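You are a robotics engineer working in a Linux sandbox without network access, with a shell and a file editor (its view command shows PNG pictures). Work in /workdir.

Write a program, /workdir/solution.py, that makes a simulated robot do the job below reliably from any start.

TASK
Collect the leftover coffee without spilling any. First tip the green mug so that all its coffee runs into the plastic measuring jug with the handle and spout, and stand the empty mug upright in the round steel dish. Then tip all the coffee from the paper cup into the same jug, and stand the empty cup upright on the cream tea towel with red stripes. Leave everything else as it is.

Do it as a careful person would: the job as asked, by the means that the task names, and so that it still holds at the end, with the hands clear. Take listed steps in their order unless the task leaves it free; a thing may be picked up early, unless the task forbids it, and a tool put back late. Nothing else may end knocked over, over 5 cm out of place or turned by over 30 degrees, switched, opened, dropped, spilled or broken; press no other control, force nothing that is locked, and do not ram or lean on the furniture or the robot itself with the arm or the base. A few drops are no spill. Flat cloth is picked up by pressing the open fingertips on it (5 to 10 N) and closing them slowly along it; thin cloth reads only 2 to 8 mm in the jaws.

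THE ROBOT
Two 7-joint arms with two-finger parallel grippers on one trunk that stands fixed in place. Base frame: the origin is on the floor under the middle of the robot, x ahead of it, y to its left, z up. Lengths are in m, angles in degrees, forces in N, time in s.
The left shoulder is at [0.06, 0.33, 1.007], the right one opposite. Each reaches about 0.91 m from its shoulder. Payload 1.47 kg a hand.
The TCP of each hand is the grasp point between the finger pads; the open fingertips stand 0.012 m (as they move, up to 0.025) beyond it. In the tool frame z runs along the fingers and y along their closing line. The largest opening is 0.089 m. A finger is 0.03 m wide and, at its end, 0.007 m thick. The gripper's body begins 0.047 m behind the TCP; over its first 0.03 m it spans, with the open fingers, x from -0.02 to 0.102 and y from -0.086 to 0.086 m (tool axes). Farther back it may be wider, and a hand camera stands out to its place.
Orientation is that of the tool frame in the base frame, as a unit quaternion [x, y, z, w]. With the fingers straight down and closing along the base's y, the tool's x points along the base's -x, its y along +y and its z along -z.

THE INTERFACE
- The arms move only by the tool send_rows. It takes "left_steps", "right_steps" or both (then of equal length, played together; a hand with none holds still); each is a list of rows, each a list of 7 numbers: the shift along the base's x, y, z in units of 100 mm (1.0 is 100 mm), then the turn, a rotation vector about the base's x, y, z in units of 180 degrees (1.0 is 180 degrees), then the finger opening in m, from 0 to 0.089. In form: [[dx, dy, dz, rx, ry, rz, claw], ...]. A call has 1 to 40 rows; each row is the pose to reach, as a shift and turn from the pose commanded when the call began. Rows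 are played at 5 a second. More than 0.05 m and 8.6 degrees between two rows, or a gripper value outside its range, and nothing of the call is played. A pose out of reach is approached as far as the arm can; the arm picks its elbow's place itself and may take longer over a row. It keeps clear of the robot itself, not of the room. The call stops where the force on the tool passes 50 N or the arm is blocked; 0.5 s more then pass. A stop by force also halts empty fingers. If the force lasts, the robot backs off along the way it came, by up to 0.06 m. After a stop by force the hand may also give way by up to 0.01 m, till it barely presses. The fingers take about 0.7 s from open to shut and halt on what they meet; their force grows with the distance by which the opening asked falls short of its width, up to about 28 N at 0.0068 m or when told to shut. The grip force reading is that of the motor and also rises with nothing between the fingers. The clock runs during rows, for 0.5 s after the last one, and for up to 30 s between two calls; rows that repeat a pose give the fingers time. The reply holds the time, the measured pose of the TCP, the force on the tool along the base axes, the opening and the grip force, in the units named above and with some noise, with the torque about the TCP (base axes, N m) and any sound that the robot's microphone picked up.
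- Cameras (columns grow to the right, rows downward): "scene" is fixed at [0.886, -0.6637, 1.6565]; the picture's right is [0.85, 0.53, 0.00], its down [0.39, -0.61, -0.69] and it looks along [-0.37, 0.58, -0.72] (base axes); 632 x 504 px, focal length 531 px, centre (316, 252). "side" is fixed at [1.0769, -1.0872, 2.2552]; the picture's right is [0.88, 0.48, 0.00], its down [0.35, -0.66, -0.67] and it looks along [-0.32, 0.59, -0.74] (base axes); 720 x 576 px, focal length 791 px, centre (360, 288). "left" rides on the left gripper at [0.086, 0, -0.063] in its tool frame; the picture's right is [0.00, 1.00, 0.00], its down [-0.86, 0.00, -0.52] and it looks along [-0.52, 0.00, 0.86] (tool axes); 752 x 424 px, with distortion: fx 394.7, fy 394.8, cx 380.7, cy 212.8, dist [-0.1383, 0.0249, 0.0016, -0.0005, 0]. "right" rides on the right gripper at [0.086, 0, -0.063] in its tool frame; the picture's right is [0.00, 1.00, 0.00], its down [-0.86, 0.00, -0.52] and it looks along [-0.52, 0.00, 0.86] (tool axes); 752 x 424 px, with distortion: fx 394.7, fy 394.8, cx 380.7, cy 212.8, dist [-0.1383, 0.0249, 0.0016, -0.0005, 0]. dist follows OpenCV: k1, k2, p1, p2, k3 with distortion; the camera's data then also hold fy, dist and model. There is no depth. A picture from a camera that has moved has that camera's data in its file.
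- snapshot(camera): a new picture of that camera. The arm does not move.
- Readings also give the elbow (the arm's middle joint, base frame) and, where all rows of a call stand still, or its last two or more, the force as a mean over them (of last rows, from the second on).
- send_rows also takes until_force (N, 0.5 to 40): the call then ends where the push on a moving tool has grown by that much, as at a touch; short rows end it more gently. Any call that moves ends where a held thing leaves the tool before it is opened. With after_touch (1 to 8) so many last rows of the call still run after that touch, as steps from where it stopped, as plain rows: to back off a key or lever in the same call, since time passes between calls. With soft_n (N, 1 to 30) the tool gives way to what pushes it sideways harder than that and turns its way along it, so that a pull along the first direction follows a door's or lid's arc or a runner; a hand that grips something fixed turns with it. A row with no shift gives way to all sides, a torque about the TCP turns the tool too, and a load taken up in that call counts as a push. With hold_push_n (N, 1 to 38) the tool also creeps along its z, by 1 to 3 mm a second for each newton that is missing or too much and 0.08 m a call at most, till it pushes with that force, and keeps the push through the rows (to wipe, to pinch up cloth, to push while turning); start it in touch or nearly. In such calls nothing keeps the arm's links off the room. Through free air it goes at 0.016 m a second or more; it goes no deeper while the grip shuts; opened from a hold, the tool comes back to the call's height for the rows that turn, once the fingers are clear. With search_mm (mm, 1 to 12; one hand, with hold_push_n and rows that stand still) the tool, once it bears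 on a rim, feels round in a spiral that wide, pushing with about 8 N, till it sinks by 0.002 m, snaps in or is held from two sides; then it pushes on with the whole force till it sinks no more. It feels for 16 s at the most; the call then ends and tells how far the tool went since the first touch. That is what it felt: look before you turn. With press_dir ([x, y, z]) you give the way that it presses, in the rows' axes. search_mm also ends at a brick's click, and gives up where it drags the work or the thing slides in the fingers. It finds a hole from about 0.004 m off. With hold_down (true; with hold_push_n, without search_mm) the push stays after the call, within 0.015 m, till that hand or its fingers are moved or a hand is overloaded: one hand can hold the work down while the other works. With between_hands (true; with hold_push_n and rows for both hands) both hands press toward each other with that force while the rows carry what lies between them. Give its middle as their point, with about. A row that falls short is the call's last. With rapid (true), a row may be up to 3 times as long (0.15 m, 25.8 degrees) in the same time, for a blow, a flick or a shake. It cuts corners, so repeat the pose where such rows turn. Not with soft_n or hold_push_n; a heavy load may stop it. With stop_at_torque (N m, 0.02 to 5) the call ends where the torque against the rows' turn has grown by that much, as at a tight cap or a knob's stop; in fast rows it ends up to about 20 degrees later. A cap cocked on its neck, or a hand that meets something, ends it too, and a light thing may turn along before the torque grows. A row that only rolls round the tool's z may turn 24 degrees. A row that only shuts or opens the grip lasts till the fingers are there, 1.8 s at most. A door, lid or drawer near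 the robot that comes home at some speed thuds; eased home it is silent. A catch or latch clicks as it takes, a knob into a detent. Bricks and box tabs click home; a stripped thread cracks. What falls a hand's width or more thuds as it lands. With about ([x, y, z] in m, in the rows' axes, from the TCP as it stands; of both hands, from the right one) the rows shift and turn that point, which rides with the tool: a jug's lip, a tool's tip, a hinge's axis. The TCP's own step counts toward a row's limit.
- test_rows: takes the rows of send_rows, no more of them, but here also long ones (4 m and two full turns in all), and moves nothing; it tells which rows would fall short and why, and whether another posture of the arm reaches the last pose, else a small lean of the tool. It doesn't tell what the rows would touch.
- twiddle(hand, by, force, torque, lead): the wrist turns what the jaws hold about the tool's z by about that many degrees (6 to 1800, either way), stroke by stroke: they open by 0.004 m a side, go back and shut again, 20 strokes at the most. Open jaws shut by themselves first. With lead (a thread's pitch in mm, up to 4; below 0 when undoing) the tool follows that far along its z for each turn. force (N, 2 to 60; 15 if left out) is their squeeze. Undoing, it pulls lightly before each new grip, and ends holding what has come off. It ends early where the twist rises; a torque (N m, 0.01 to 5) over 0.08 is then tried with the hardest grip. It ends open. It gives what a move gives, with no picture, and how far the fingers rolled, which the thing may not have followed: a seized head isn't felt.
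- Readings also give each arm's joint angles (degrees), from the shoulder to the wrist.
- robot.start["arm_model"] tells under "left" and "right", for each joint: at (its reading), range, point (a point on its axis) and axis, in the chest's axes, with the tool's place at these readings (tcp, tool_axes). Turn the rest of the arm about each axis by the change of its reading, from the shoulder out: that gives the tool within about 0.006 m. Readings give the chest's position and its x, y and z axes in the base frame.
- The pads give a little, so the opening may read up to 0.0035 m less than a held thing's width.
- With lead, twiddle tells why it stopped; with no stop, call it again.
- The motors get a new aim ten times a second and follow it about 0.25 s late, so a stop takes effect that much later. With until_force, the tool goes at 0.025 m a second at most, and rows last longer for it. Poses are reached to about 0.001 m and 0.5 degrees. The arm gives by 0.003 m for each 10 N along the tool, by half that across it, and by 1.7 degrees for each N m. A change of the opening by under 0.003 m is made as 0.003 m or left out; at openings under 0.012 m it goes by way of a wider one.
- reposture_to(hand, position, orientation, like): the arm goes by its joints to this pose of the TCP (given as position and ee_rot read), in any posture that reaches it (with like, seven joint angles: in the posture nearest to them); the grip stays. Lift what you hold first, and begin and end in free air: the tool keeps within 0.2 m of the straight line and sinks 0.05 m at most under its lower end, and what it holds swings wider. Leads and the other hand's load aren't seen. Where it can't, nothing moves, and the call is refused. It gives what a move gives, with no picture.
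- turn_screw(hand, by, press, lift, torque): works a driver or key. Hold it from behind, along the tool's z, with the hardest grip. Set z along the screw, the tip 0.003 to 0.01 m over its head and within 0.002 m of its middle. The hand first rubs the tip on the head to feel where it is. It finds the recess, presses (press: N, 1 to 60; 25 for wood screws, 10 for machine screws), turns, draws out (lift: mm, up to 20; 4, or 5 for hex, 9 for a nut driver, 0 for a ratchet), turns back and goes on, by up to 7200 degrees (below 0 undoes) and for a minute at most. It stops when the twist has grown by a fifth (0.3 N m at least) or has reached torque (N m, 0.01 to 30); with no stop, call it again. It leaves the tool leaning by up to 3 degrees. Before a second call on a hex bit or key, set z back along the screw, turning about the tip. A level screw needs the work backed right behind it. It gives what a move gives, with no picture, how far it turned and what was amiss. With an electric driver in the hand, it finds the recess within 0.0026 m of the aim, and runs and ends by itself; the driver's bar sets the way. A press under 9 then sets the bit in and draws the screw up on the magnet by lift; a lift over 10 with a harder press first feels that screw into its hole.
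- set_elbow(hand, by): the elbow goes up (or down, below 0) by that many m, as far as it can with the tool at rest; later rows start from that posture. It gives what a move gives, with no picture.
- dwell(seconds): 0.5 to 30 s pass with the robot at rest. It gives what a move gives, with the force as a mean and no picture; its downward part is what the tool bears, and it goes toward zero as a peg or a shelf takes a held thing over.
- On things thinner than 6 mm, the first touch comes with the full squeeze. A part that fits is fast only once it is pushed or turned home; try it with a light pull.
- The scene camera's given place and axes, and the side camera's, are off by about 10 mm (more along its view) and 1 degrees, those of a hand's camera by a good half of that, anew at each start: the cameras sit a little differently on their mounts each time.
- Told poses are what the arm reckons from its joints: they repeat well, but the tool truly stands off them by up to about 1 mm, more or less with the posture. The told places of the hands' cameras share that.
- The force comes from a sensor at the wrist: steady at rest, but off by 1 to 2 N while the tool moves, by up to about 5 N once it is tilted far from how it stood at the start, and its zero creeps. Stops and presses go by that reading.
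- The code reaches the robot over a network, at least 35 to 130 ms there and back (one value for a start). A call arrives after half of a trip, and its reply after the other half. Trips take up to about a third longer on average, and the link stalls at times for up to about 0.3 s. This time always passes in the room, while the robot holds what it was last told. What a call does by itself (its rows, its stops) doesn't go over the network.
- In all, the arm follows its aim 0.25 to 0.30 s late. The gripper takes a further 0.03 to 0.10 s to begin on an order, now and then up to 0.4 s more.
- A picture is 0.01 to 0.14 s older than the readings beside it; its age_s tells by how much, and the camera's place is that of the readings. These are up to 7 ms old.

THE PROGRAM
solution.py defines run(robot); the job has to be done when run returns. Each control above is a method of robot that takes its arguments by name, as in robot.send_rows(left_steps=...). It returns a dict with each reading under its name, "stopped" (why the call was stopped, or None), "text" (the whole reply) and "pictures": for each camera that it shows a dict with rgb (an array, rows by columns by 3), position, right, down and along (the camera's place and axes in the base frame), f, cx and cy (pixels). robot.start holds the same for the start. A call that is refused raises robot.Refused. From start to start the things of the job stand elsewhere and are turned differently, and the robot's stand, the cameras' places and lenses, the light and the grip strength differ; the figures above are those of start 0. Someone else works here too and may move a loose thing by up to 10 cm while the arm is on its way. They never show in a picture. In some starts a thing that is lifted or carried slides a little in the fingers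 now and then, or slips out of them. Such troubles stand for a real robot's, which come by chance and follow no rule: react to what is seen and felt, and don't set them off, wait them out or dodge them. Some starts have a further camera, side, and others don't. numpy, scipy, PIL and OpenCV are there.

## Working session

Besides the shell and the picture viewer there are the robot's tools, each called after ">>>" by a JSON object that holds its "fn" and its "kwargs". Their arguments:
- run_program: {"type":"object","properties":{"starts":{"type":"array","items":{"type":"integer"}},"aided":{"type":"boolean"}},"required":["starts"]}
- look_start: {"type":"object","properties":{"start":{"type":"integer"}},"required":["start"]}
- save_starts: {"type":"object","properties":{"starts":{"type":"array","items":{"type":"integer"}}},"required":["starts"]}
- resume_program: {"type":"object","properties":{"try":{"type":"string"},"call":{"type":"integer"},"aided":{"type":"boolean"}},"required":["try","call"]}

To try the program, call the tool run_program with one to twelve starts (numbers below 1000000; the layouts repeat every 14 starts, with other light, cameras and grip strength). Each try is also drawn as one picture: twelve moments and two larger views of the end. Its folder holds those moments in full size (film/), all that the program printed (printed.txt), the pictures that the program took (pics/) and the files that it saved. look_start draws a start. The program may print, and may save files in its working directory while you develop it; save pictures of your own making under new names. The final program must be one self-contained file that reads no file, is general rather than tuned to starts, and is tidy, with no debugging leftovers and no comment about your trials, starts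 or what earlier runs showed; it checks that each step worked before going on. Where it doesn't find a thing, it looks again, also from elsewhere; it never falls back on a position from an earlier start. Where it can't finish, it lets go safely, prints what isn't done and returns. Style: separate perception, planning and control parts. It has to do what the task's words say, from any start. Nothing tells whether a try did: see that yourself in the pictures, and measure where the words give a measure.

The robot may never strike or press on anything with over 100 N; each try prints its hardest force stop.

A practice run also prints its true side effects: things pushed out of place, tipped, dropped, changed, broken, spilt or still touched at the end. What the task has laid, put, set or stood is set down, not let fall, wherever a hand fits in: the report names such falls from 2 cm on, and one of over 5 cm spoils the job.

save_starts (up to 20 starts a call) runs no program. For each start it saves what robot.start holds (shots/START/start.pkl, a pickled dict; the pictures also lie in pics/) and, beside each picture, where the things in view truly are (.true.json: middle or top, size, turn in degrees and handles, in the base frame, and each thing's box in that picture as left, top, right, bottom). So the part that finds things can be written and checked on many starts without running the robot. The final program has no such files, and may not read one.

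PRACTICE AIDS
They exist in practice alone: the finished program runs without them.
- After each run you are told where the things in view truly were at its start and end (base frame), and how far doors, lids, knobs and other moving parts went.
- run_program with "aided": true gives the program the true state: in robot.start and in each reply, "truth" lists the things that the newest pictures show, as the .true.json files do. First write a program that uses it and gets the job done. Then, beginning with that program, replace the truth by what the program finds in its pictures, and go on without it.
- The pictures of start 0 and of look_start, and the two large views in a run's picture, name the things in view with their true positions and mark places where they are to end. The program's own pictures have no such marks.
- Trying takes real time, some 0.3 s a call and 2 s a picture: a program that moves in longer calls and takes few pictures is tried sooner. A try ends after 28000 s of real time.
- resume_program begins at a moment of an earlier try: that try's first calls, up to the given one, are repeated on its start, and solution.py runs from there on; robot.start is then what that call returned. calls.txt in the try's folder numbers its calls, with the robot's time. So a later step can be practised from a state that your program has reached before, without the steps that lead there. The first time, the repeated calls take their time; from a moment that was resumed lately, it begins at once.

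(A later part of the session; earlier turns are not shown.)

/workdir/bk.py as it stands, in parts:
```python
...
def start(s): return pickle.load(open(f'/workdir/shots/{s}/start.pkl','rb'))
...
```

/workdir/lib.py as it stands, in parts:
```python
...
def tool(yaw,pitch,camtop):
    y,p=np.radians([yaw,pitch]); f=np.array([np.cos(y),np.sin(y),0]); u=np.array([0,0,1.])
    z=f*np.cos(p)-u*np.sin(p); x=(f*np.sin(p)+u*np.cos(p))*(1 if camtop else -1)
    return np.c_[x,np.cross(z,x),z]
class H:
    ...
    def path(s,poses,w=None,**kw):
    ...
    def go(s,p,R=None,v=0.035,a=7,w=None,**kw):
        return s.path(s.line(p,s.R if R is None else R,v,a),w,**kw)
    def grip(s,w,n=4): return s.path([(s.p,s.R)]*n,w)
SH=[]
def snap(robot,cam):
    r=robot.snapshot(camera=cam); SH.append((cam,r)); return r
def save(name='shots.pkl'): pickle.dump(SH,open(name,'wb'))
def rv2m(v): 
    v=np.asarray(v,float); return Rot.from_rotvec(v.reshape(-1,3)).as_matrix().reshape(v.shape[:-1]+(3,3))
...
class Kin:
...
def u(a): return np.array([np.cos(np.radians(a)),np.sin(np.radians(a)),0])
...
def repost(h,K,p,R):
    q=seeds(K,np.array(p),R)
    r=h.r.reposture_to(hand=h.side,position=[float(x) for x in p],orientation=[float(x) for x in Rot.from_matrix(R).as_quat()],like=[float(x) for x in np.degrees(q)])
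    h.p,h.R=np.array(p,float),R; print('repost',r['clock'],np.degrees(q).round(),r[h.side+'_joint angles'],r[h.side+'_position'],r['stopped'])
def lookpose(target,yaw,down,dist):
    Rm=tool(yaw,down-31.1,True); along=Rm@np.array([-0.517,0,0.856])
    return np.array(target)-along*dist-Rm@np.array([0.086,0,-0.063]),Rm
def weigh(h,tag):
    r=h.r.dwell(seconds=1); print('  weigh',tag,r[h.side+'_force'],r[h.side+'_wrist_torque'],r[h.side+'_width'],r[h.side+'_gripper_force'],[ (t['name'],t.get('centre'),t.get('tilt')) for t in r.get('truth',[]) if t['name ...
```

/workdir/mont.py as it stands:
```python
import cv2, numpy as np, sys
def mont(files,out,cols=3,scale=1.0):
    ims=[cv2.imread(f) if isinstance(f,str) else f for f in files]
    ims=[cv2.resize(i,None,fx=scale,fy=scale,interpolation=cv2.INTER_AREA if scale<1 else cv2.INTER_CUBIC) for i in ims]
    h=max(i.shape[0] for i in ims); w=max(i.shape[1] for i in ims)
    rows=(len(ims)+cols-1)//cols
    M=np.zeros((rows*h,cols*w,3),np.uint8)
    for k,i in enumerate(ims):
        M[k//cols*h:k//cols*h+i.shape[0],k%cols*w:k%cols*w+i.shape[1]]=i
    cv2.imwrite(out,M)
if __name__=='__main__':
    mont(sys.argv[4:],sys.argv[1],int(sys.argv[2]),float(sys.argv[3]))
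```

>>> {"fn": "run_program", "kwargs": {"starts": [3], "aided": true}}

```text
start 3: the program ran to its end; ended at 87 s after 69 calls; force stops 0; side effects: none; picture: runs/003_start3/film.png
truly, at the start (base frame, m): mug middle [0.414, 0.223, 0.807], turned 82.0 degrees; measuring jug middle [0.509, -0.059, 0.832], turned 11.0 degrees; parts dish top [0.453, 0.541, 0.774], turned 60.0 degrees; paper cup middle [0.561, -0.473, 0.816], turned -67.0 degrees; striped linen tea towel middle [0.841, 0.05, 0.761], its own corners [[0.631, 0.355, 0.761], [0.634, -0.245, 0.761], [1.057, -0.248, 0.761], [1.053, 0.351, 0.762]], 100% lying open
truly, at the end (base frame, m): mug middle [0.445, 0.559, 0.821], turned 112.0 degrees; measuring jug middle [0.509, -0.059, 0.832], turned 11.0 degrees; parts dish top [0.453, 0.541, 0.774], turned 60.0 degrees; paper cup middle [0.561, -0.473, 0.816], turned -67.0 degrees; striped linen tea towel middle [0.841, 0.05, 0.761], its own corners [[0.631, 0.355, 0.761], [0.634, -0.245, 0.761], [1.057, -0.248, 0.761], [1.053, 0.351, 0.762]], 100% lying open; capsule cap middle [0.67, -0.397, 0.802], turned -90.0 degrees; pill capsule middle [0.67, -0.397, 0.782], turned -90.0 degrees; steel carabiner middle [0.669, -0.329, 0.767], turned -82.0 degrees; yellow fob light middle [0.667, -0.439, 0.768], turned -29.0 degrees; orange slider pen middle [0.713, -0.352, 0.769], turned -86.0 degrees; felt tray middle [0.715, -0.382, 0.768], turned -90.0 degrees; white slider pen middle [0.74, -0.346, 0.769], turned -92.0 degrees; brass whistle middle [0.74, -0.449, 0.769], turned -6.0 degrees; blue slider pen middle [0.766, -0.35, 0.769], turned -87.0 degrees; turntable key middle [0.816, -0.368, 0.777], slid to -0.0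 (shut 0.0, open 0.002); test pad middle [0.712, -0.568, 0.764], turned -93.0 degrees
truly, parts that move: carabiner gate turns from 0 (shut) to 32 (open) degrees: -0 at the start, -0 to -0 on the way, -0 at the end; fob light button slides from 0 (shut) to 2 (open) mm: -0 at the start, -0 to -0 on the way, -0 at the end; orange pen thumb slider slides from 0 (shut) to 8 (open) mm: 0 at the start, 0 to 0 on the way, 0 at the end; white pen thumb slider slides from 0 (shut) to 8 (open) mm: 0 at the start, 0 to 0 on the way, 0 at the end; turntable key slides from 0 (shut) to 2 (open) mm: -0 at the start, -0 to -0 on the way, -0 at the end; tare key slides from 0 (shut) to 2 (open) mm: -0 at the start, -0 to -0 on the way, -0 at the end; scale power key slides from 0 (shut) to 2 (open) mm: -0 at the start, -0 to -0 on the way, -0 at the end
, -0.473, 0.816], 0)]
left t 64.3 p [ 0.5366 -0.0114  0.9984] err 0.4 0.5 q [22.0, 6.7, 4.2, 115.3, 55.6, 44.0, -93.0] F [1.8, 0.3, -2.5] T [0.0, 0.23, -0.19] w 0.0793 27.7 None []
  weigh back [2.3, -0.1, -2.5] [0.04, 0.28, -0.22] 0.0793 28.4 [('mug', [0.546, 0.003, 0.973], 0), ('paper cup', [0.561, -0.473, 0.816], 0)]
left t 72.5 p [0.4499 0.5425 0.9983] err 0.6 0.17 q [-8.7, -16.9, -34.8, 136.7, 44.0, 52.0, -99.9] F [2.2, 0.1, -2.0] T [0.02, 0.32, -0.12] w 0.0793 28.0 None []
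left t 74.5 p [0.4504 0.5428 0.9002] err 0.4 0.17 q [-5.0, -4.0, -39.3, 140.7, 61.2, 47.8, -119.9] F [2.1, 0.6, -2.0] T [-0.05, 0.3, -0.14] w 0.0793 28.0 None []
left t 78.3 p [0.4503 0.5427 0.8474] err 22.4 0.17 q [-5.7, 6.1, -39.0, 140.4, 72.8, 49.5, -131.8] F [2.3, 0.4, -2.0] T [-0.02, 0.33, -0.16] w 0.0793 28.1 stopped in row 15 (left hand): the force on the tool changed by as much as was asked; the commanded pose now lies on the row's line, as far along as the tool got []
clock: 78.3
left_position: [0.4503, 0.5427, 0.8474]
left_ee_rot: [0.893, -0.24, 0.369, 0.1]
left_force: [2.3, 0.4, -2.0]
left_wrist_torque: [-0.02, 0.33, -0.16]
left_width: 0.0793
left_gripper_force: 28.1
left_joint angles: [-5.7, 6.1, -39.0, 140.4, 72.8, 49.5, -131.8]
left_elbow: [0.1279, 0.3701, 1.2942]
right_position: [0.5477, -0.366, 1.0238]
right_ee_rot: [-0.43, -0.513, -0.478, 0.569]
right_force: [0.4, -0.7, 0.2]
right_wrist_torque: [-0.04, -0.02, 0.06]
right_width: 0.0889
right_gripper_force: 0.0
right_joint angles: [-38.1, 42.6, 9.2, 84.4, 63.7, 122.7, -129.9]
right_elbow: [0.2511, -0.4689, 1.188]
left joints allow a turn about the tool's z of: [40.0, -300.0]
chest position: [0.0, -0.0001, 1.007]
chest axes: [[1.0, 0.0, 0.0], [0.0, 1.0, 0.0], [0.0, 0.0, 1.0]]
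stopped in row 15 (left hand): the force on the tool changed by as much as was asked; the commanded pose now lies on the row's line, as far along as the tool got
  weigh down [2.3, 0.3, -2.0] [-0.01, 0.32, -0.14] 0.0793 27.7 [('mug', [0.445, 0.559, 0.822], 0), ('paper cup', [0.561, -0.473, 0.816], 0)]
left t 81.5 p [0.4504 0.5428 0.8476] err 0.2 0.05 q [-5.7, 6.1, -39.0, 140.3, 72.8, 49.5, -131.8] F [2.1, 0.4, 0.8] T [-0.02, 0.3, -0.14] w 0.0889 0.1 None []
left t 84.0 p [0.4012 0.5706 0.9039] err 0.4 0.21 q [-10.6, -7.4, -42.9, 142.3, 54.0, 52.0, -121.4] F [2.4, 0.4, 1.1] T [0.01, 0.37, -0.16] w 0.0889 0.0 None []
repost 86.9 [ -24.   12.    2.  122.   75.  106. -136.] [-23.7, 12.0, 1.5, 122.1, 74.9, 106.4, -136.2] [0.4945, 0.2383, 1.0506] None
```

```bash
cd /workdir; cut -c1-200 runs/003_start3/printed.txt | head -50; ls runs/003_start3/pics/*.png | xargs -n1 basename | tr '\n' ' '; cd runs/003_start3/pics; python3 /workdir/mont.py /workdir/v/a.png 3 0.8 $(ls *_left.png | tail -n +2 | head -18);  python3 /workdir/mont.py /workdir/v/b.png 3 0.8 $(ls *_right.png | tail -n +2)
```

```text
repost 3.0 [ -37.   43.    8.   84.   64.  123. -130.] [-38.1, 42.6, 9.2, 84.4, 63.7, 122.7, -130.0] [0.5476, -0.366, 1.0239] None
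repost 5.3 [  0. -42. -10. 165.  48.  50. -98.] [1.3, -42.5, -11.7, 164.7, 47.0, 49.1, -98.0] [0.3781, 0.2626, 0.9566] None
left t 6.6 p [0.3851 0.25   0.8824] err 0.4 0.19 q [11.8, -28.8, -16.0, 167.3, 63.6, 36.1, -115.8] F [2.7, -0.4, 1.1] T [0.12, 0.35, -0.22] w 0.0889 0.1 None []
  weigh empty [2.4, -0.4, 0.8] [0.09, 0.28, -0.2] 0.0889 0.1 [('mug', [0.414, 0.223, 0.807], 0), ('paper cup', [0.561, -0.473, 0.816], 0)]
left t 11.7 p [0.4103 0.2066 0.8329] err 0.5 0.19 q [22.5, -10.3, -14.6, 160.2, 91.5, 31.7, -135.5] F [2.4, 0.3, 0.7] T [0.02, 0.29, -0.22] w 0.0889 0.1 None []
left t 13.4 p [0.4098 0.2065 0.833 ] err 0.3 0.19 q [22.5, -10.4, -14.6, 160.2, 91.4, 31.7, -135.5] F [0.5, -0.8, 1.7] T [0.02, 0.29, -0.21] w 0.0793 28.3 None []
  weigh gripped [0.5, -0.7, 1.5] [0.0, 0.29, -0.21] 0.0793 28.7 [('mug', [0.414, 0.223, 0.808], 0), ('paper cup', [0.561, -0.473, 0.816], 0)]
left t 16.7 p [0.4101 0.2068 0.8532] err 0.3 0.13 q [21.9, -15.2, -13.9, 161.2, 85.0, 30.7, -128.3] F [2.3, -0.1, -3.0] T [0.05, 0.3, -0.2] w 0.0793 27.7 None []
  weigh lifted [2.1, 0.0, -3.0] [0.04, 0.29, -0.19] 0.0793 27.4 [('mug', [0.414, 0.223, 0.827], 0), ('paper cup', [0.561, -0.473, 0.816], 0)]
left t 20.9 p [0.4094 0.2065 1.003 ] err 0.5 0.19 q [9.9, -39.2, -6.0, 157.2, 48.8, 44.9, -86.5] F [2.6, 0.0, -3.1] T [0.04, 0.32, -0.22] w 0.0793 27.9 None []
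  weigh up [2.5, 0.3, -3.2] [-0.01, 0.31, -0.24] 0.0793 27.4 [('mug', [0.413, 0.223, 0.977], 0), ('paper cup', [0.561, -0.473, 0.816], 0)]
left t 26.6 p [ 0.5364 -0.0114  0.9979] err 0.3 0.32 q [24.6, 6.9, 1.3, 115.1, 56.1, 44.7, -92.9] F [2.2, 0.1, -3.4] T [0.02, 0.26, -0.23] w 0.0793 27.7 None []
  weigh over [2.2, 0.0, -3.4] [0.03, 0.26, -0.23] 0.0793 27.6 [('mug', [0.546, 0.003, 0.972], 0), ('paper cup', [0.561, -0.473, 0.816], 0)]
left t 33.0 p [ 0.5393 -0.0083  0.9794] err 0.6 0.19 q [35.3, 3.7, 0.0, 124.6, -7.5, 18.5, -52.4] F [1.4, 0.5, -2.9] T [-0.09, 0.31, -0.09] w 0.0793 27.9 None []
  weigh 40 [1.3, 0.3, -2.9] [-0.08, 0.29, -0.07] 0.0793 27.6 [('mug', [0.558, 0.015, 0.97], 40), ('paper cup', [0.561, -0.473, 0.816], 0)]
left t 36.8 p [ 0.5372 -0.0112  0.9667] err 0.6 0.23 q [41.2, 5.2, -4.4, 123.8, -46.4, 21.0, -22.1] F [1.6, 0.4, -2.5] T [-0.11, 0.39, -0.07] w 0.0793 27.5 None []
  weigh 55 [1.5, 0.2, -2.6] [-0.09, 0.38, -0.06] 0.0793 27.7 [('mug', [0.556, 0.013, 0.966], 55), ('paper cup', [0.561, -0.473, 0.816], 0)]
left t 40.2 p [ 0.5339 -0.0148  0.9669] err 0.9 0.25 q [44.8, 6.1, -4.3, 122.2, -62.7, 28.6, -10.2] F [1.8, 0.5, -3.3] T [-0.15, 0.33, -0.06] w 0.0793 27.5 None []
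  weigh 65 [1.7, 0.4, -2.9] [-0.13, 0.35, -0.05] 0.0793 28.2 [('mug', [0.554, 0.01, 0.971], 65), ('paper cup', [0.561, -0.473, 0.816], 0)]
left t 43.6 p [ 0.5309 -0.0181  0.9704] err 1.1 0.23 q [48.4, 7.2, -3.2, 121.1, -73.6, 38.2, -3.3] F [2.5, 0.5, -2.4] T [-0.13, 0.4, -0.03] w 0.0793 27.5 None []
  weigh 75 [1.4, 0.3, -2.5] [-0.13, 0.32, -0.02] 0.0793 28.0 [('mug', [0.549, 0.005, 0.979], 75), ('paper cup', [0.561, -0.473, 0.816], 0)]
left t 47.0 p [ 0.5259 -0.023   0.9754] err 0.5 0.17 q [51.6, 8.8, -1.7, 120.4, -80.6, 47.7, -0.6] F [2.0, 0.7, -2.0] T [-0.16, 0.4, -0.06] w 0.0793 27.6 None []
  weigh 85 [1.9, 1.0, -1.8] [-0.18, 0.39, -0.11] 0.0793 27.8 [('mug', [0.543, -0.001, 0.99], 85), ('paper cup', [0.561, -0.473, 0.816], 0)]
left t 50.3 p [ 0.5225 -0.0266  0.9804] err 0.7 0.29 q [54.0, 10.3, -0.8, 120.0, -84.9, 54.6, 0.9] F [2.1, 0.7, -2.0] T [-0.14, 0.34, -0.04] w 0.0793 27.8 None []
  weigh 92 [2.1, 0.5, -2.1] [-0.14, 0.32, -0.02] 0.0793 28.1 [('mug', [0.539, -0.006, 0.998], 92), ('paper cup', [0.561, -0.473, 0.816], 0)]
left t 53.5 p [ 0.5188 -0.0315  0.9879] err 0.7 0.12 q [56.5, 12.5, 0.1, 119.1, -88.4, 62.5, 0.6] F [2.1, 0.8, -2.0] T [-0.16, 0.31, -0.05] w 0.0793 28.3 None []
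  weigh 100 [2.2, 0.8, -2.0] [-0.15, 0.31, -0.04] 0.0793 28.2 [('mug', [0.533, -0.013, 1.009], 100), ('paper cup', [0.561, -0.473, 0.816], 0)]
left t 57.1 p [ 0.513  -0.0372  0.9959] err 0.9 0.12 q [59.6, 15.5, 0.6, 118.6, -93.0, 71.8, 0.1] F [2.6, 0.8, -1.7] T [-0.13, 0.32, -0.01] w 0.0793 27.5 None []
  weigh 110 [2.6, 0.9, -1.7] [-0.14, 0.33, -0.02] 0.0793 27.4 [('mug', [0.525, -0.021, 1.021], 110), ('paper cup', [0.561, -0.473, 0.816], 0)]
left t 64.3 p [ 0.5366 -0.0114  0.9984] err 0.4 0.5 q [22.0, 6.7, 4.2, 115.3, 55.6, 44.0, -93.0] F [1.8, 0.3, -2.5] T [0.0, 0.23, -0.19] w 0.0793 27.7 None []
  weigh back [2.3, -0.1, -2.5] [0.04, 0.28, -0.22] 0.0793 28.4 [('mug', [0.546, 0.003, 0.973], 0), ('paper cup', [0.561, -0.473, 0.816], 0)]
left t 72.5 p [0.4499 0.5425 0.9983] err 0.6 0.17 q [-8.7, -16.9, -34.8, 136.7, 44.0, 52.0, -99.9] F [2.2, 0.1, -2.0] T [0.02, 0.32, -0.12] w 0.0793 28.0 None []
left t 74.5 p [0.4504 0.5428 0.9002] err 0.4 0.17 q [-5.0, -4.0, -39.3, 140.7, 61.2, 47.8, -119.9] F [2.1, 0.6, -2.0] T [-0.05, 0.3, -0.14] w 0.0793 28.0 None []
left t 78.3 p [0.4503 0.5427 0.8474] err 22.4 0.17 q [-5.7, 6.1, -39.0, 140.4, 72.8, 49.5, -131.8] F [2.3, 0.4, -2.0] T [-0.02, 0.33, -0.16] w 0.0793 28.1 stopped in row 15 (left hand): the force on t
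clock: 78.3
left_position: [0.4503, 0.5427, 0.8474]
left_ee_rot: [0.893, -0.24, 0.369, 0.1]
left_force: [2.3, 0.4, -2.0]
left_wrist_torque: [-0.02, 0.33, -0.16]
left_width: 0.0793
left_gripper_force: 28.1
left_joint angles: [-5.7, 6.1, -39.0, 140.4, 72.8, 49.5, -131.8]
left_elbow: [0.1279, 0.3701, 1.2942]
right_position: [0.5477, -0.366, 1.0238]
right_ee_rot: [-0.43, -0.513, -0.478, 0.569]
right_force: [0.4, -0.7, 0.2]
right_wrist_torque: [-0.04, -0.02, 0.06]
right_width: 0.0889
right_gripper_force: 0.0
right_joint angles: [-38.1, 42.6, 9.2, 84.4, 63.7, 122.7, -129.9]
000_left.png 000_right.png 000_scene.png 000_side.png 002_right.png 005_left.png 007_left.png 011_left.png 014_left.png 021_left.png 025_left.png 026_right.png 028_right.png 029_left.png 033_right.png 034_left.png 038_right.png 039_left.png 042_right.png 043_left.png 047_right.png 048_left.png 051_right.png 052_left.png 056_right.png 057_left.png 061_right.png 062_left.png 067_left.png 068_right.png 072_left.png 077_left.png 080_left.png 081_scene.png 083_left.png 
```

View /workdir/v/a.png

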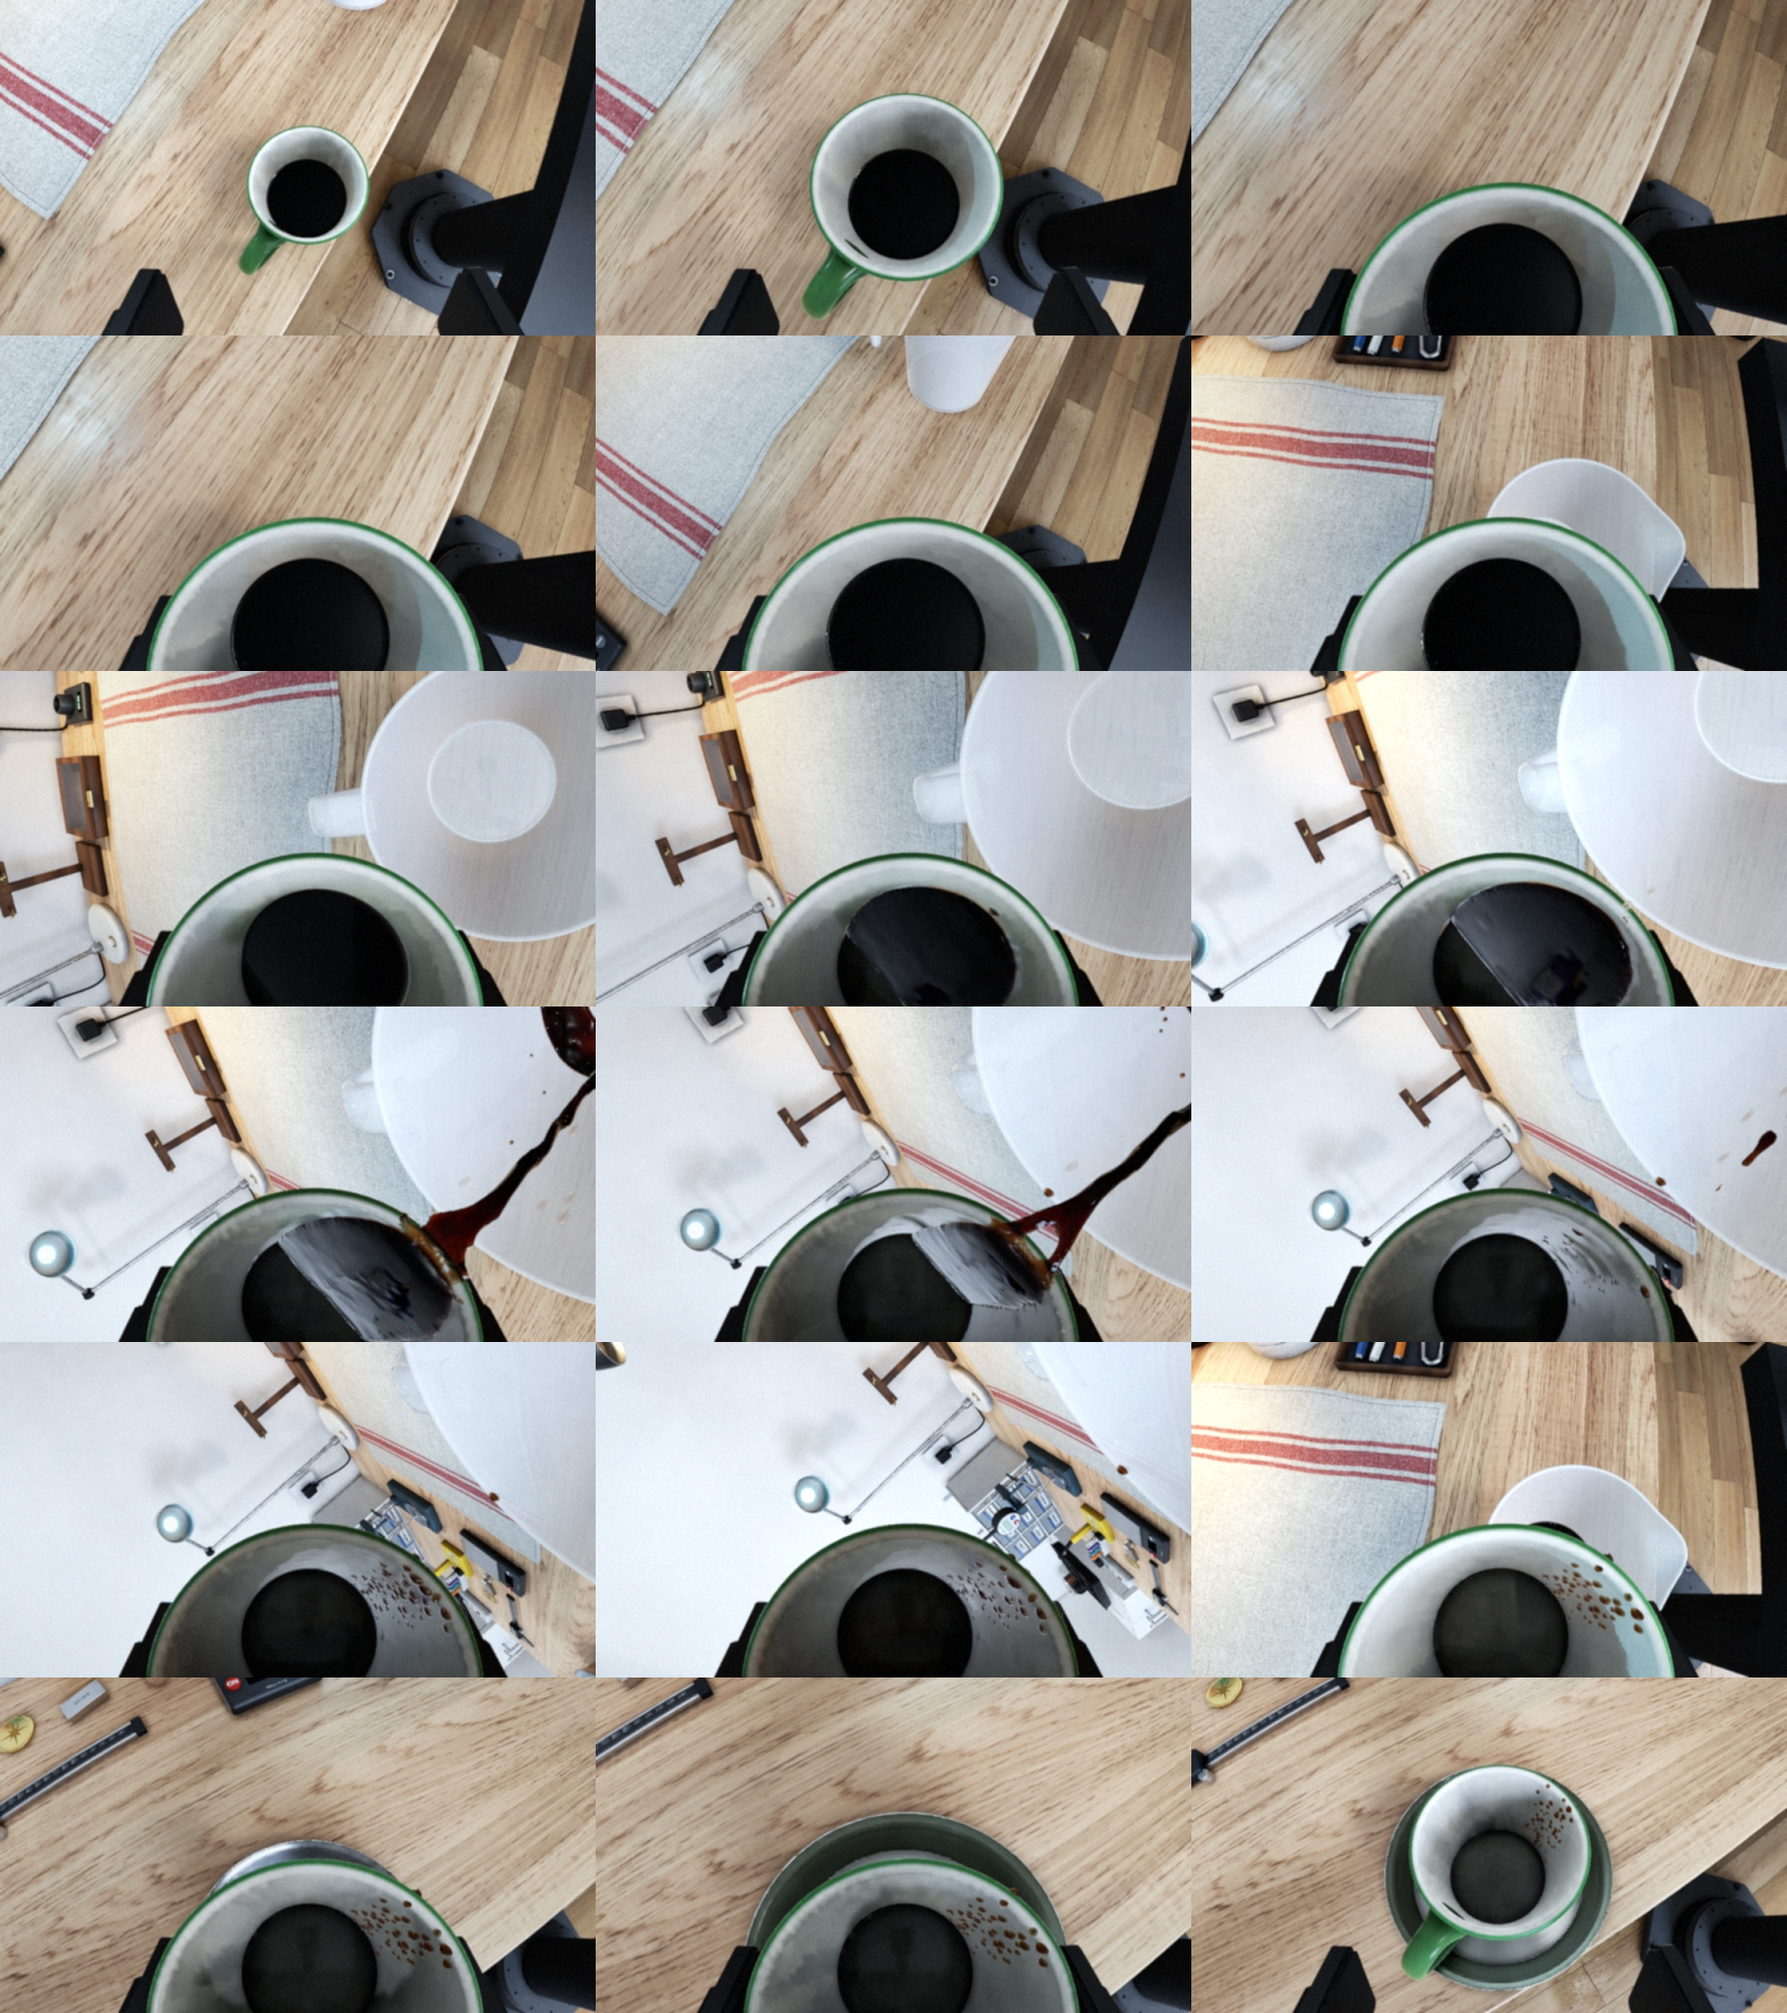

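View /workdir/v/b.png

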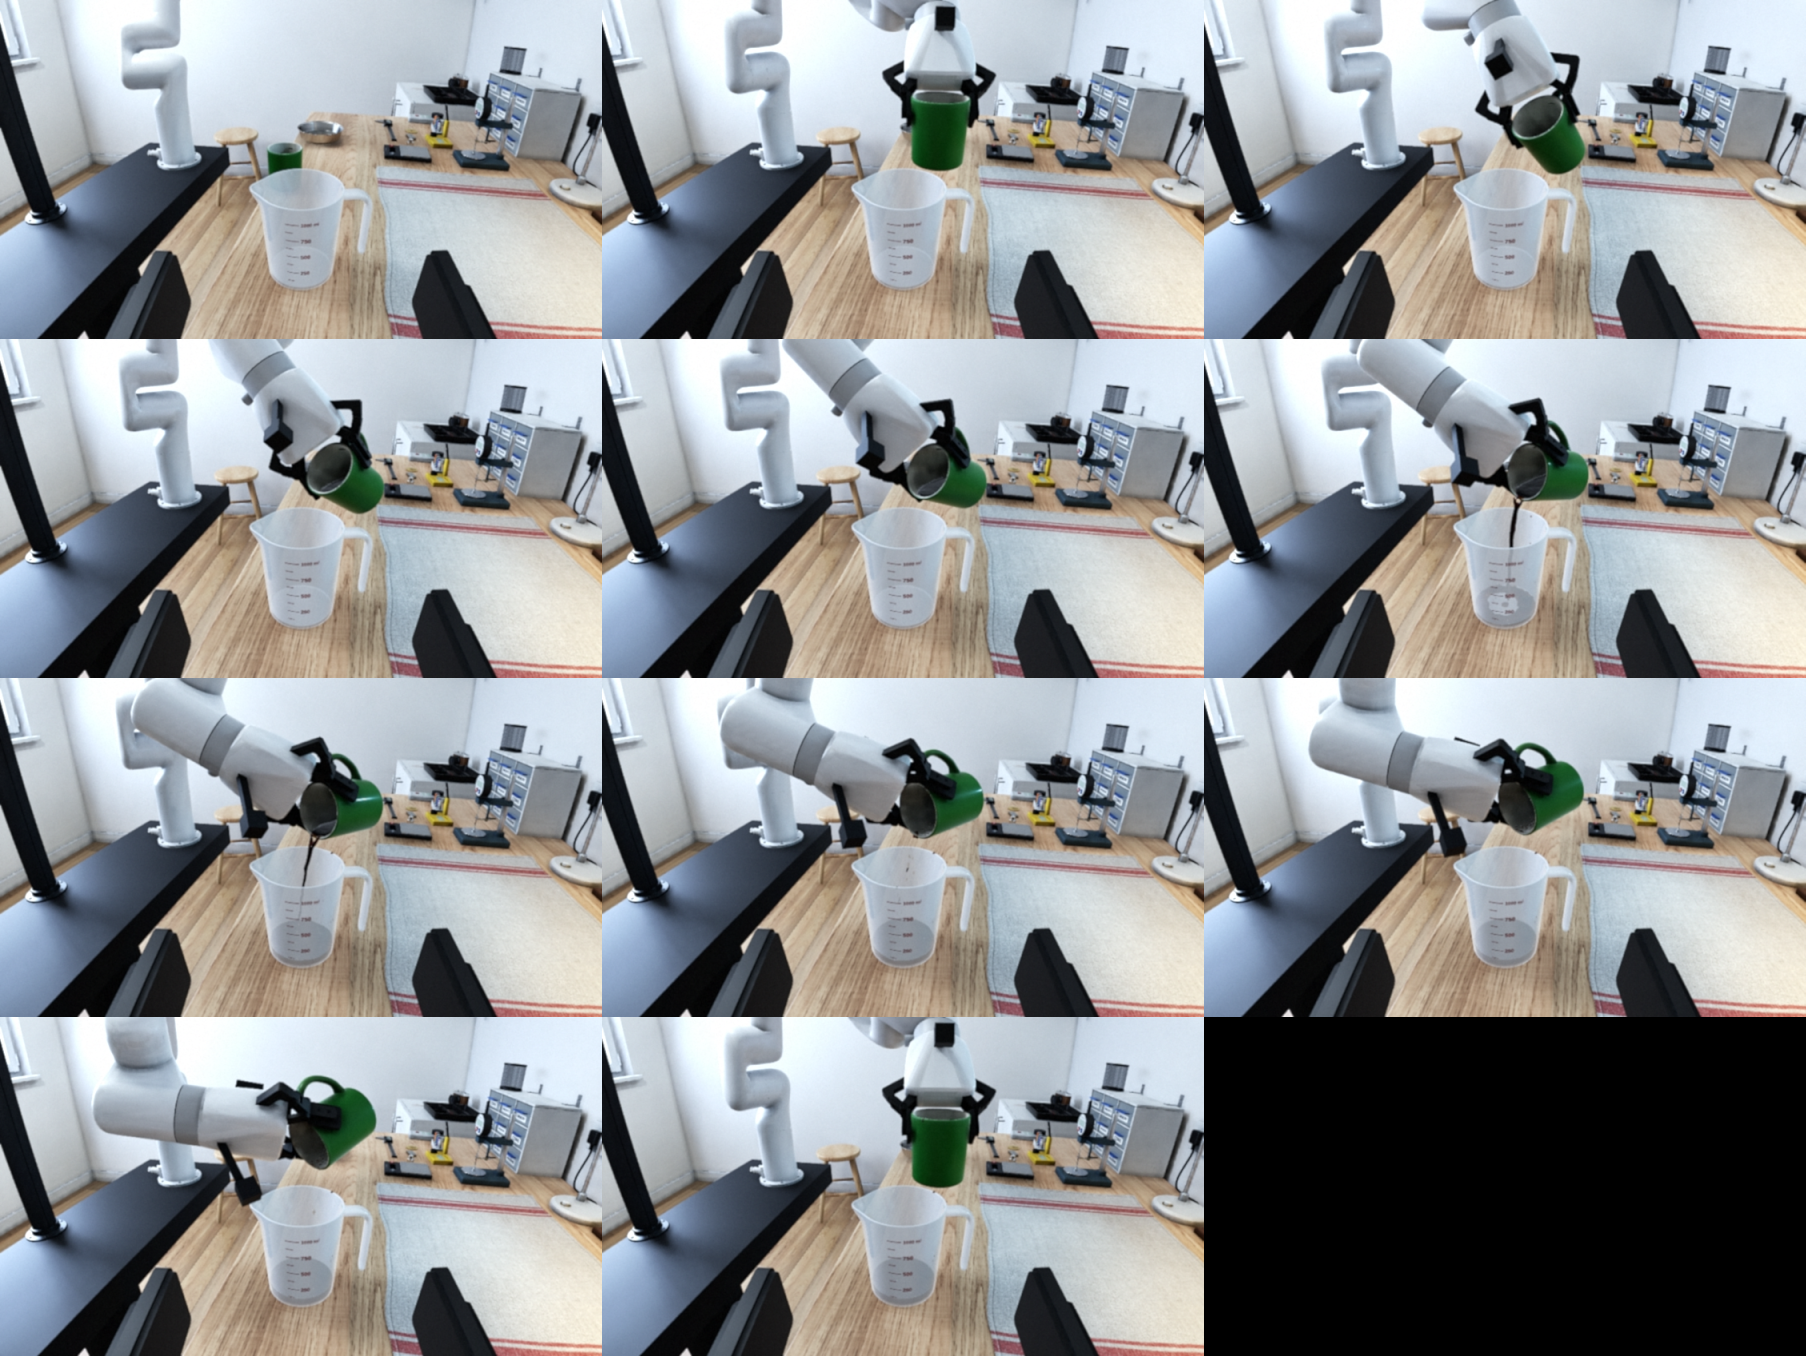

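```bash
cd /workdir; cp lib.py solution.py; cat >> solution.py <<'E'
def run(robot):
    T={t['name']:t for t in robot.start['truth']}
    L=H(robot,'left'); R=H(robot,'right'); KL=Kin(robot.start,'left'); KR=Kin(robot.start,'right')
    SH.append(('start',robot.start))
    j=np.array(T['measuring jug']['centre'])-0.015*u(T['measuring jug']['yaw']); c=np.array(T['paper cup']['centre'])
    c[2]=0.872; j[2]=0.905
    repost(L,KL,*lookpose(j+[0,-0.05,0.02],-90,30,0.42)); snap(robot,'left')
    yaw=60; G=tool(yaw,15,True); tcp=c-[0,0,0.05]-0.007*u(yaw)
    repost(R,KR,tcp-0.1*G[:,2]+[0,0,0.12],G); snap(robot,'right')
    R.go(tcp-0.08*G[:,2]); snap(robot,'right'); weigh(R,'empty')
    R.go(tcp,v=0.008,until_force=4); snap(robot,'right')
    for w in (0.083,0.080,0.077,0.074,0.071,0.068):
        R.grip(w,3); weigh(R,w)
        if R.last['right_gripper_force']>12: break
    snap(robot,'right'); snap(robot,'left')
    R.go(tcp+[0,0,0.02],v=0.005); weigh(R,'lifted')
    R.go(tcp+[0,0,0.19],v=0.015); weigh(R,'up'); snap(robot,'right')
    dd=u(-40); G2=tool(45,15,True); off=-0.007*u(45)-[0,0,0.05]-0.045*dd; ax=np.cross([0,0,1],dd)
    def pose(th):
        M=rv2m(ax*np.radians(th)); hgt=np.interp(th,[0,30,50,70,90,110],[0.135,0.11,0.06,0.035,0.03,0.035]); return j-0.018*dd+[0,0,hgt]+M@off,M@G2
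    R.go(*pose(0),v=0.015,a=3); weigh(R,'over'); snap(robot,'left'); snap(robot,'right')
    a=0
    for b in (40,55,65,75,85,92,100):
        R.path([pose(t) for t in np.linspace(a,b,int((b-a)/2)+1)[1:]]); a=b; snap(robot,'right'); snap(robot,'left'); weigh(R,b)
    R.path([pose(t) for t in np.linspace(100,0,25)[1:]]); weigh(R,'back'); snap(robot,'left'); snap(robot,'right')
    top=np.array([0.76,-0.08,0.835]); G3=tool(55,15,True)
    R.go([top[0],top[1],R.p[2]],G3,v=0.02,a=4); R.go(top,v=0.015); snap(robot,'right'); snap(robot,'left')
    R.go(top-[0,0,0.025],v=0.002,until_force=2); weigh(R,'down'); R.grip(0.089); snap(robot,'right')
    R.go(R.p-0.08*G3[:,2],v=0.01); snap(robot,'right'); snap(robot,'scene'); snap(robot,'left')
    save()
E
sed -i 's/print(r\[.text.\]); s.p/s.p/' solution.py lib.py
```

```text
(no output)
```

>>> {"fn": "run_program", "kwargs": {"starts": [3], "aided": true}}

```text
start 3: the program ran to its end; ended at 97 s after 76 calls; force stops 0; side effects: none; picture: runs/004_start3/film.png
truly, at the start (base frame, m): mug middle [0.414, 0.223, 0.807], turned 82.0 degrees; measuring jug middle [0.509, -0.059, 0.832], turned 11.0 degrees; parts dish top [0.453, 0.541, 0.774], turned 60.0 degrees; paper cup middle [0.561, -0.473, 0.816], turned -67.0 degrees; striped linen tea towel middle [0.841, 0.05, 0.761], its own corners [[0.631, 0.355, 0.761], [0.634, -0.245, 0.761], [1.057, -0.248, 0.761], [1.053, 0.351, 0.762]], 100% lying open
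truly, at the end (base frame, m): mug middle [0.414, 0.223, 0.807], turned 82.0 degrees; measuring jug middle [0.509, -0.059, 0.832], turned 11.0 degrees; parts dish top [0.453, 0.541, 0.774], turned 60.0 degrees; paper cup middle [0.764, -0.075, 0.817], turned -73.0 degrees; striped linen tea towel middle [0.841, 0.05, 0.761], its own corners [[0.631, 0.355, 0.761], [0.634, -0.245, 0.761], [1.057, -0.248, 0.761], [1.054, 0.351, 0.762]], 100% lying open; steel carabiner middle [0.669, -0.329, 0.767], turned -82.0 degrees; white slider pen middle [0.74, -0.346, 0.769], turned -92.0 degrees; orange slider pen middle [0.713, -0.352, 0.769], turned -86.0 degrees; blue slider pen middle [0.766, -0.35, 0.769], turned -87.0 degrees; felt tray middle [0.715, -0.382, 0.768], turned -90.0 degrees; turntable key middle [0.816, -0.368, 0.777], slid to -0.0 (shut 0.0, open 0.002); capsule cap middle [0.67, -0.397, 0.802], turned -90.0 degrees; pill capsule middle [0.67, -0.397, 0.782], turned -90.0 degrees; turntable platter middle [0.898, -0.368, 0.792], turned to -0.0 degrees (shut 0.0, open 360.0); display turntable middle [0.888, -0.368, 0.774], turned -90.0 degrees; yellow fob light middle [0.667, -0.439, 0.768], turned -29.0 degrees
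truly, parts that move: tare key slides from 0 (shut) to 2 (open) mm: -0 at the start, -0 to -0 on the way, -0 at the end; scale power key slides from 0 (shut) to 2 (open) mm: -0 at the start, -0 to -0 on the way, -0 at the end; fob light button slides from 0 (shut) to 2 (open) mm: -0 at the start, -0 to -0 on the way, -0 at the end; carabiner gate turns from 0 (shut) to 32 (open) degrees: -0 at the start, -0 to -0 on the way, -0 at the end; orange pen thumb slider slides from 0 (shut) to 8 (open) mm: 0 at the start, 0 to 0 on the way, 0 at the end; white pen thumb slider slides from 0 (shut) to 8 (open) mm: 0 at the start, 0 to 0 on the way, 0 at the end; turntable key slides from 0 (shut) to 2 (open) mm: -0 at the start, -0 to -0 on the way, -0 at the end; turntable platter turns from 0 (shut) to 360 (open) degrees: -0 at the start, -0 to -0 on the way, -0 at the end
T [-0.04, 0.0, 0.11] w 0.0697 5.1 None []
  weigh 75 [0.6, -0.9, -0.1] [-0.06, 0.01, 0.16] 0.0697 4.5 [('mug', [0.414, 0.223, 0.807], 0), ('paper cup', [0.43, -0.007, 0.967], 75)]
right t 66.6 p [ 0.435  -0.0214  0.9767] err 0.7 0.28 q [-6.9, -11.1, 30.5, 154.6, 131.2, 62.8, -63.9] F [0.5, -0.7, 0.0] T [-0.02, 0.0, 0.13] w 0.0697 4.5 None []
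  weigh 85 [0.5, -0.7, 0.1] [-0.03, 0.0, 0.13] 0.0697 4.7 [('mug', [0.414, 0.223, 0.807], 0), ('paper cup', [0.435, -0.011, 0.976], 85)]
right t 69.6 p [ 0.4389 -0.0248  0.983 ] err 0.3 0.2 q [-7.0, -10.6, 29.1, 154.4, 130.4, 64.7, -57.2] F [0.5, -1.1, 0.0] T [-0.02, -0.02, 0.15] w 0.0697 4.7 None []
  weigh 92 [0.6, -1.2, 0.2] [-0.04, 0.0, 0.17] 0.0697 4.8 [('mug', [0.414, 0.223, 0.807], 0), ('paper cup', [0.439, -0.014, 0.982], 92)]
right t 72.8 p [ 0.4441 -0.0295  0.9907] err 0.6 0.4 q [-7.4, -9.6, 27.4, 154.1, 129.2, 67.7, -50.2] F [0.4, -0.8, 0.1] T [-0.04, -0.02, 0.11] w 0.0697 4.9 None []
  weigh 100 [0.6, -0.7, 0.4] [-0.08, 0.01, 0.14] 0.0697 5.0 [('mug', [0.414, 0.223, 0.807], 0), ('paper cup', [0.444, -0.019, 0.992], 100)]
right t 80.0 p [ 0.4411 -0.0268  0.9904] err 0.6 0.3 q [-18.2, -31.5, 56.4, 153.1, 153.0, 38.6, -135.5] F [0.9, -0.7, 0.3] T [-0.02, 0.05, 0.17] w 0.0697 5.7 None []
  weigh back [0.7, -0.9, 0.4] [-0.03, 0.06, 0.18] 0.0697 4.1 [('mug', [0.414, 0.223, 0.807], 0), ('paper cup', [0.446, -0.021, 0.983], 0)]
right t 86.0 p [ 0.76   -0.0795  0.9898] err 0.5 0.31 q [-21.3, 41.0, 45.4, 91.3, 86.0, 24.4, -126.5] F [0.7, -0.9, 0.2] T [-0.01, 0.03, 0.16] w 0.0697 5.3 None []
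right t 88.8 p [ 0.7605 -0.0806  0.8353] err 0.8 0.27 q [-20.4, 59.8, 44.6, 86.9, 94.2, 24.8, -149.4] F [0.8, -1.1, 0.2] T [0.01, 0.03, 0.2] w 0.0697 4.3 None []
right t 91.3 p [ 0.7599 -0.0804  0.8231] err 13.1 0.37 q [-20.1, 61.2, 44.2, 86.2, 94.5, 25.1, -150.5] F [0.9, -1.2, 0.8] T [0.0, 0.03, 0.2] w 0.0697 4.9 stopped in row 9 (right hand): the force on the tool changed by as much as was asked; the commanded pose now lies on the row's line, as far along as the tool got []
  weigh down [0.8, -1.4, 0.5] [0.03, 0.01, 0.22] 0.0697 5.5 [('mug', [0.414, 0.223, 0.807], 0), ('paper cup', [0.765, -0.073, 0.817], 0)]
right t 94.5 p [ 0.76   -0.0805  0.8233] err 0.2 0.0 q [-20.1, 61.2, 44.2, 86.2, 94.5, 25.1, -150.5] F [0.6, -1.2, 0.3] T [0.03, 0.02, 0.19] w 0.0889 0.0 None []
right t 97.0 p [ 0.7154 -0.1437  0.8441] err 0.3 0.2 q [-32.2, 51.2, 45.7, 101.9, 95.9, 30.5, -152.7] F [0.7, -1.0, 0.1] T [0.03, 0.01, 0.17] w 0.0889 0.1 None []
```

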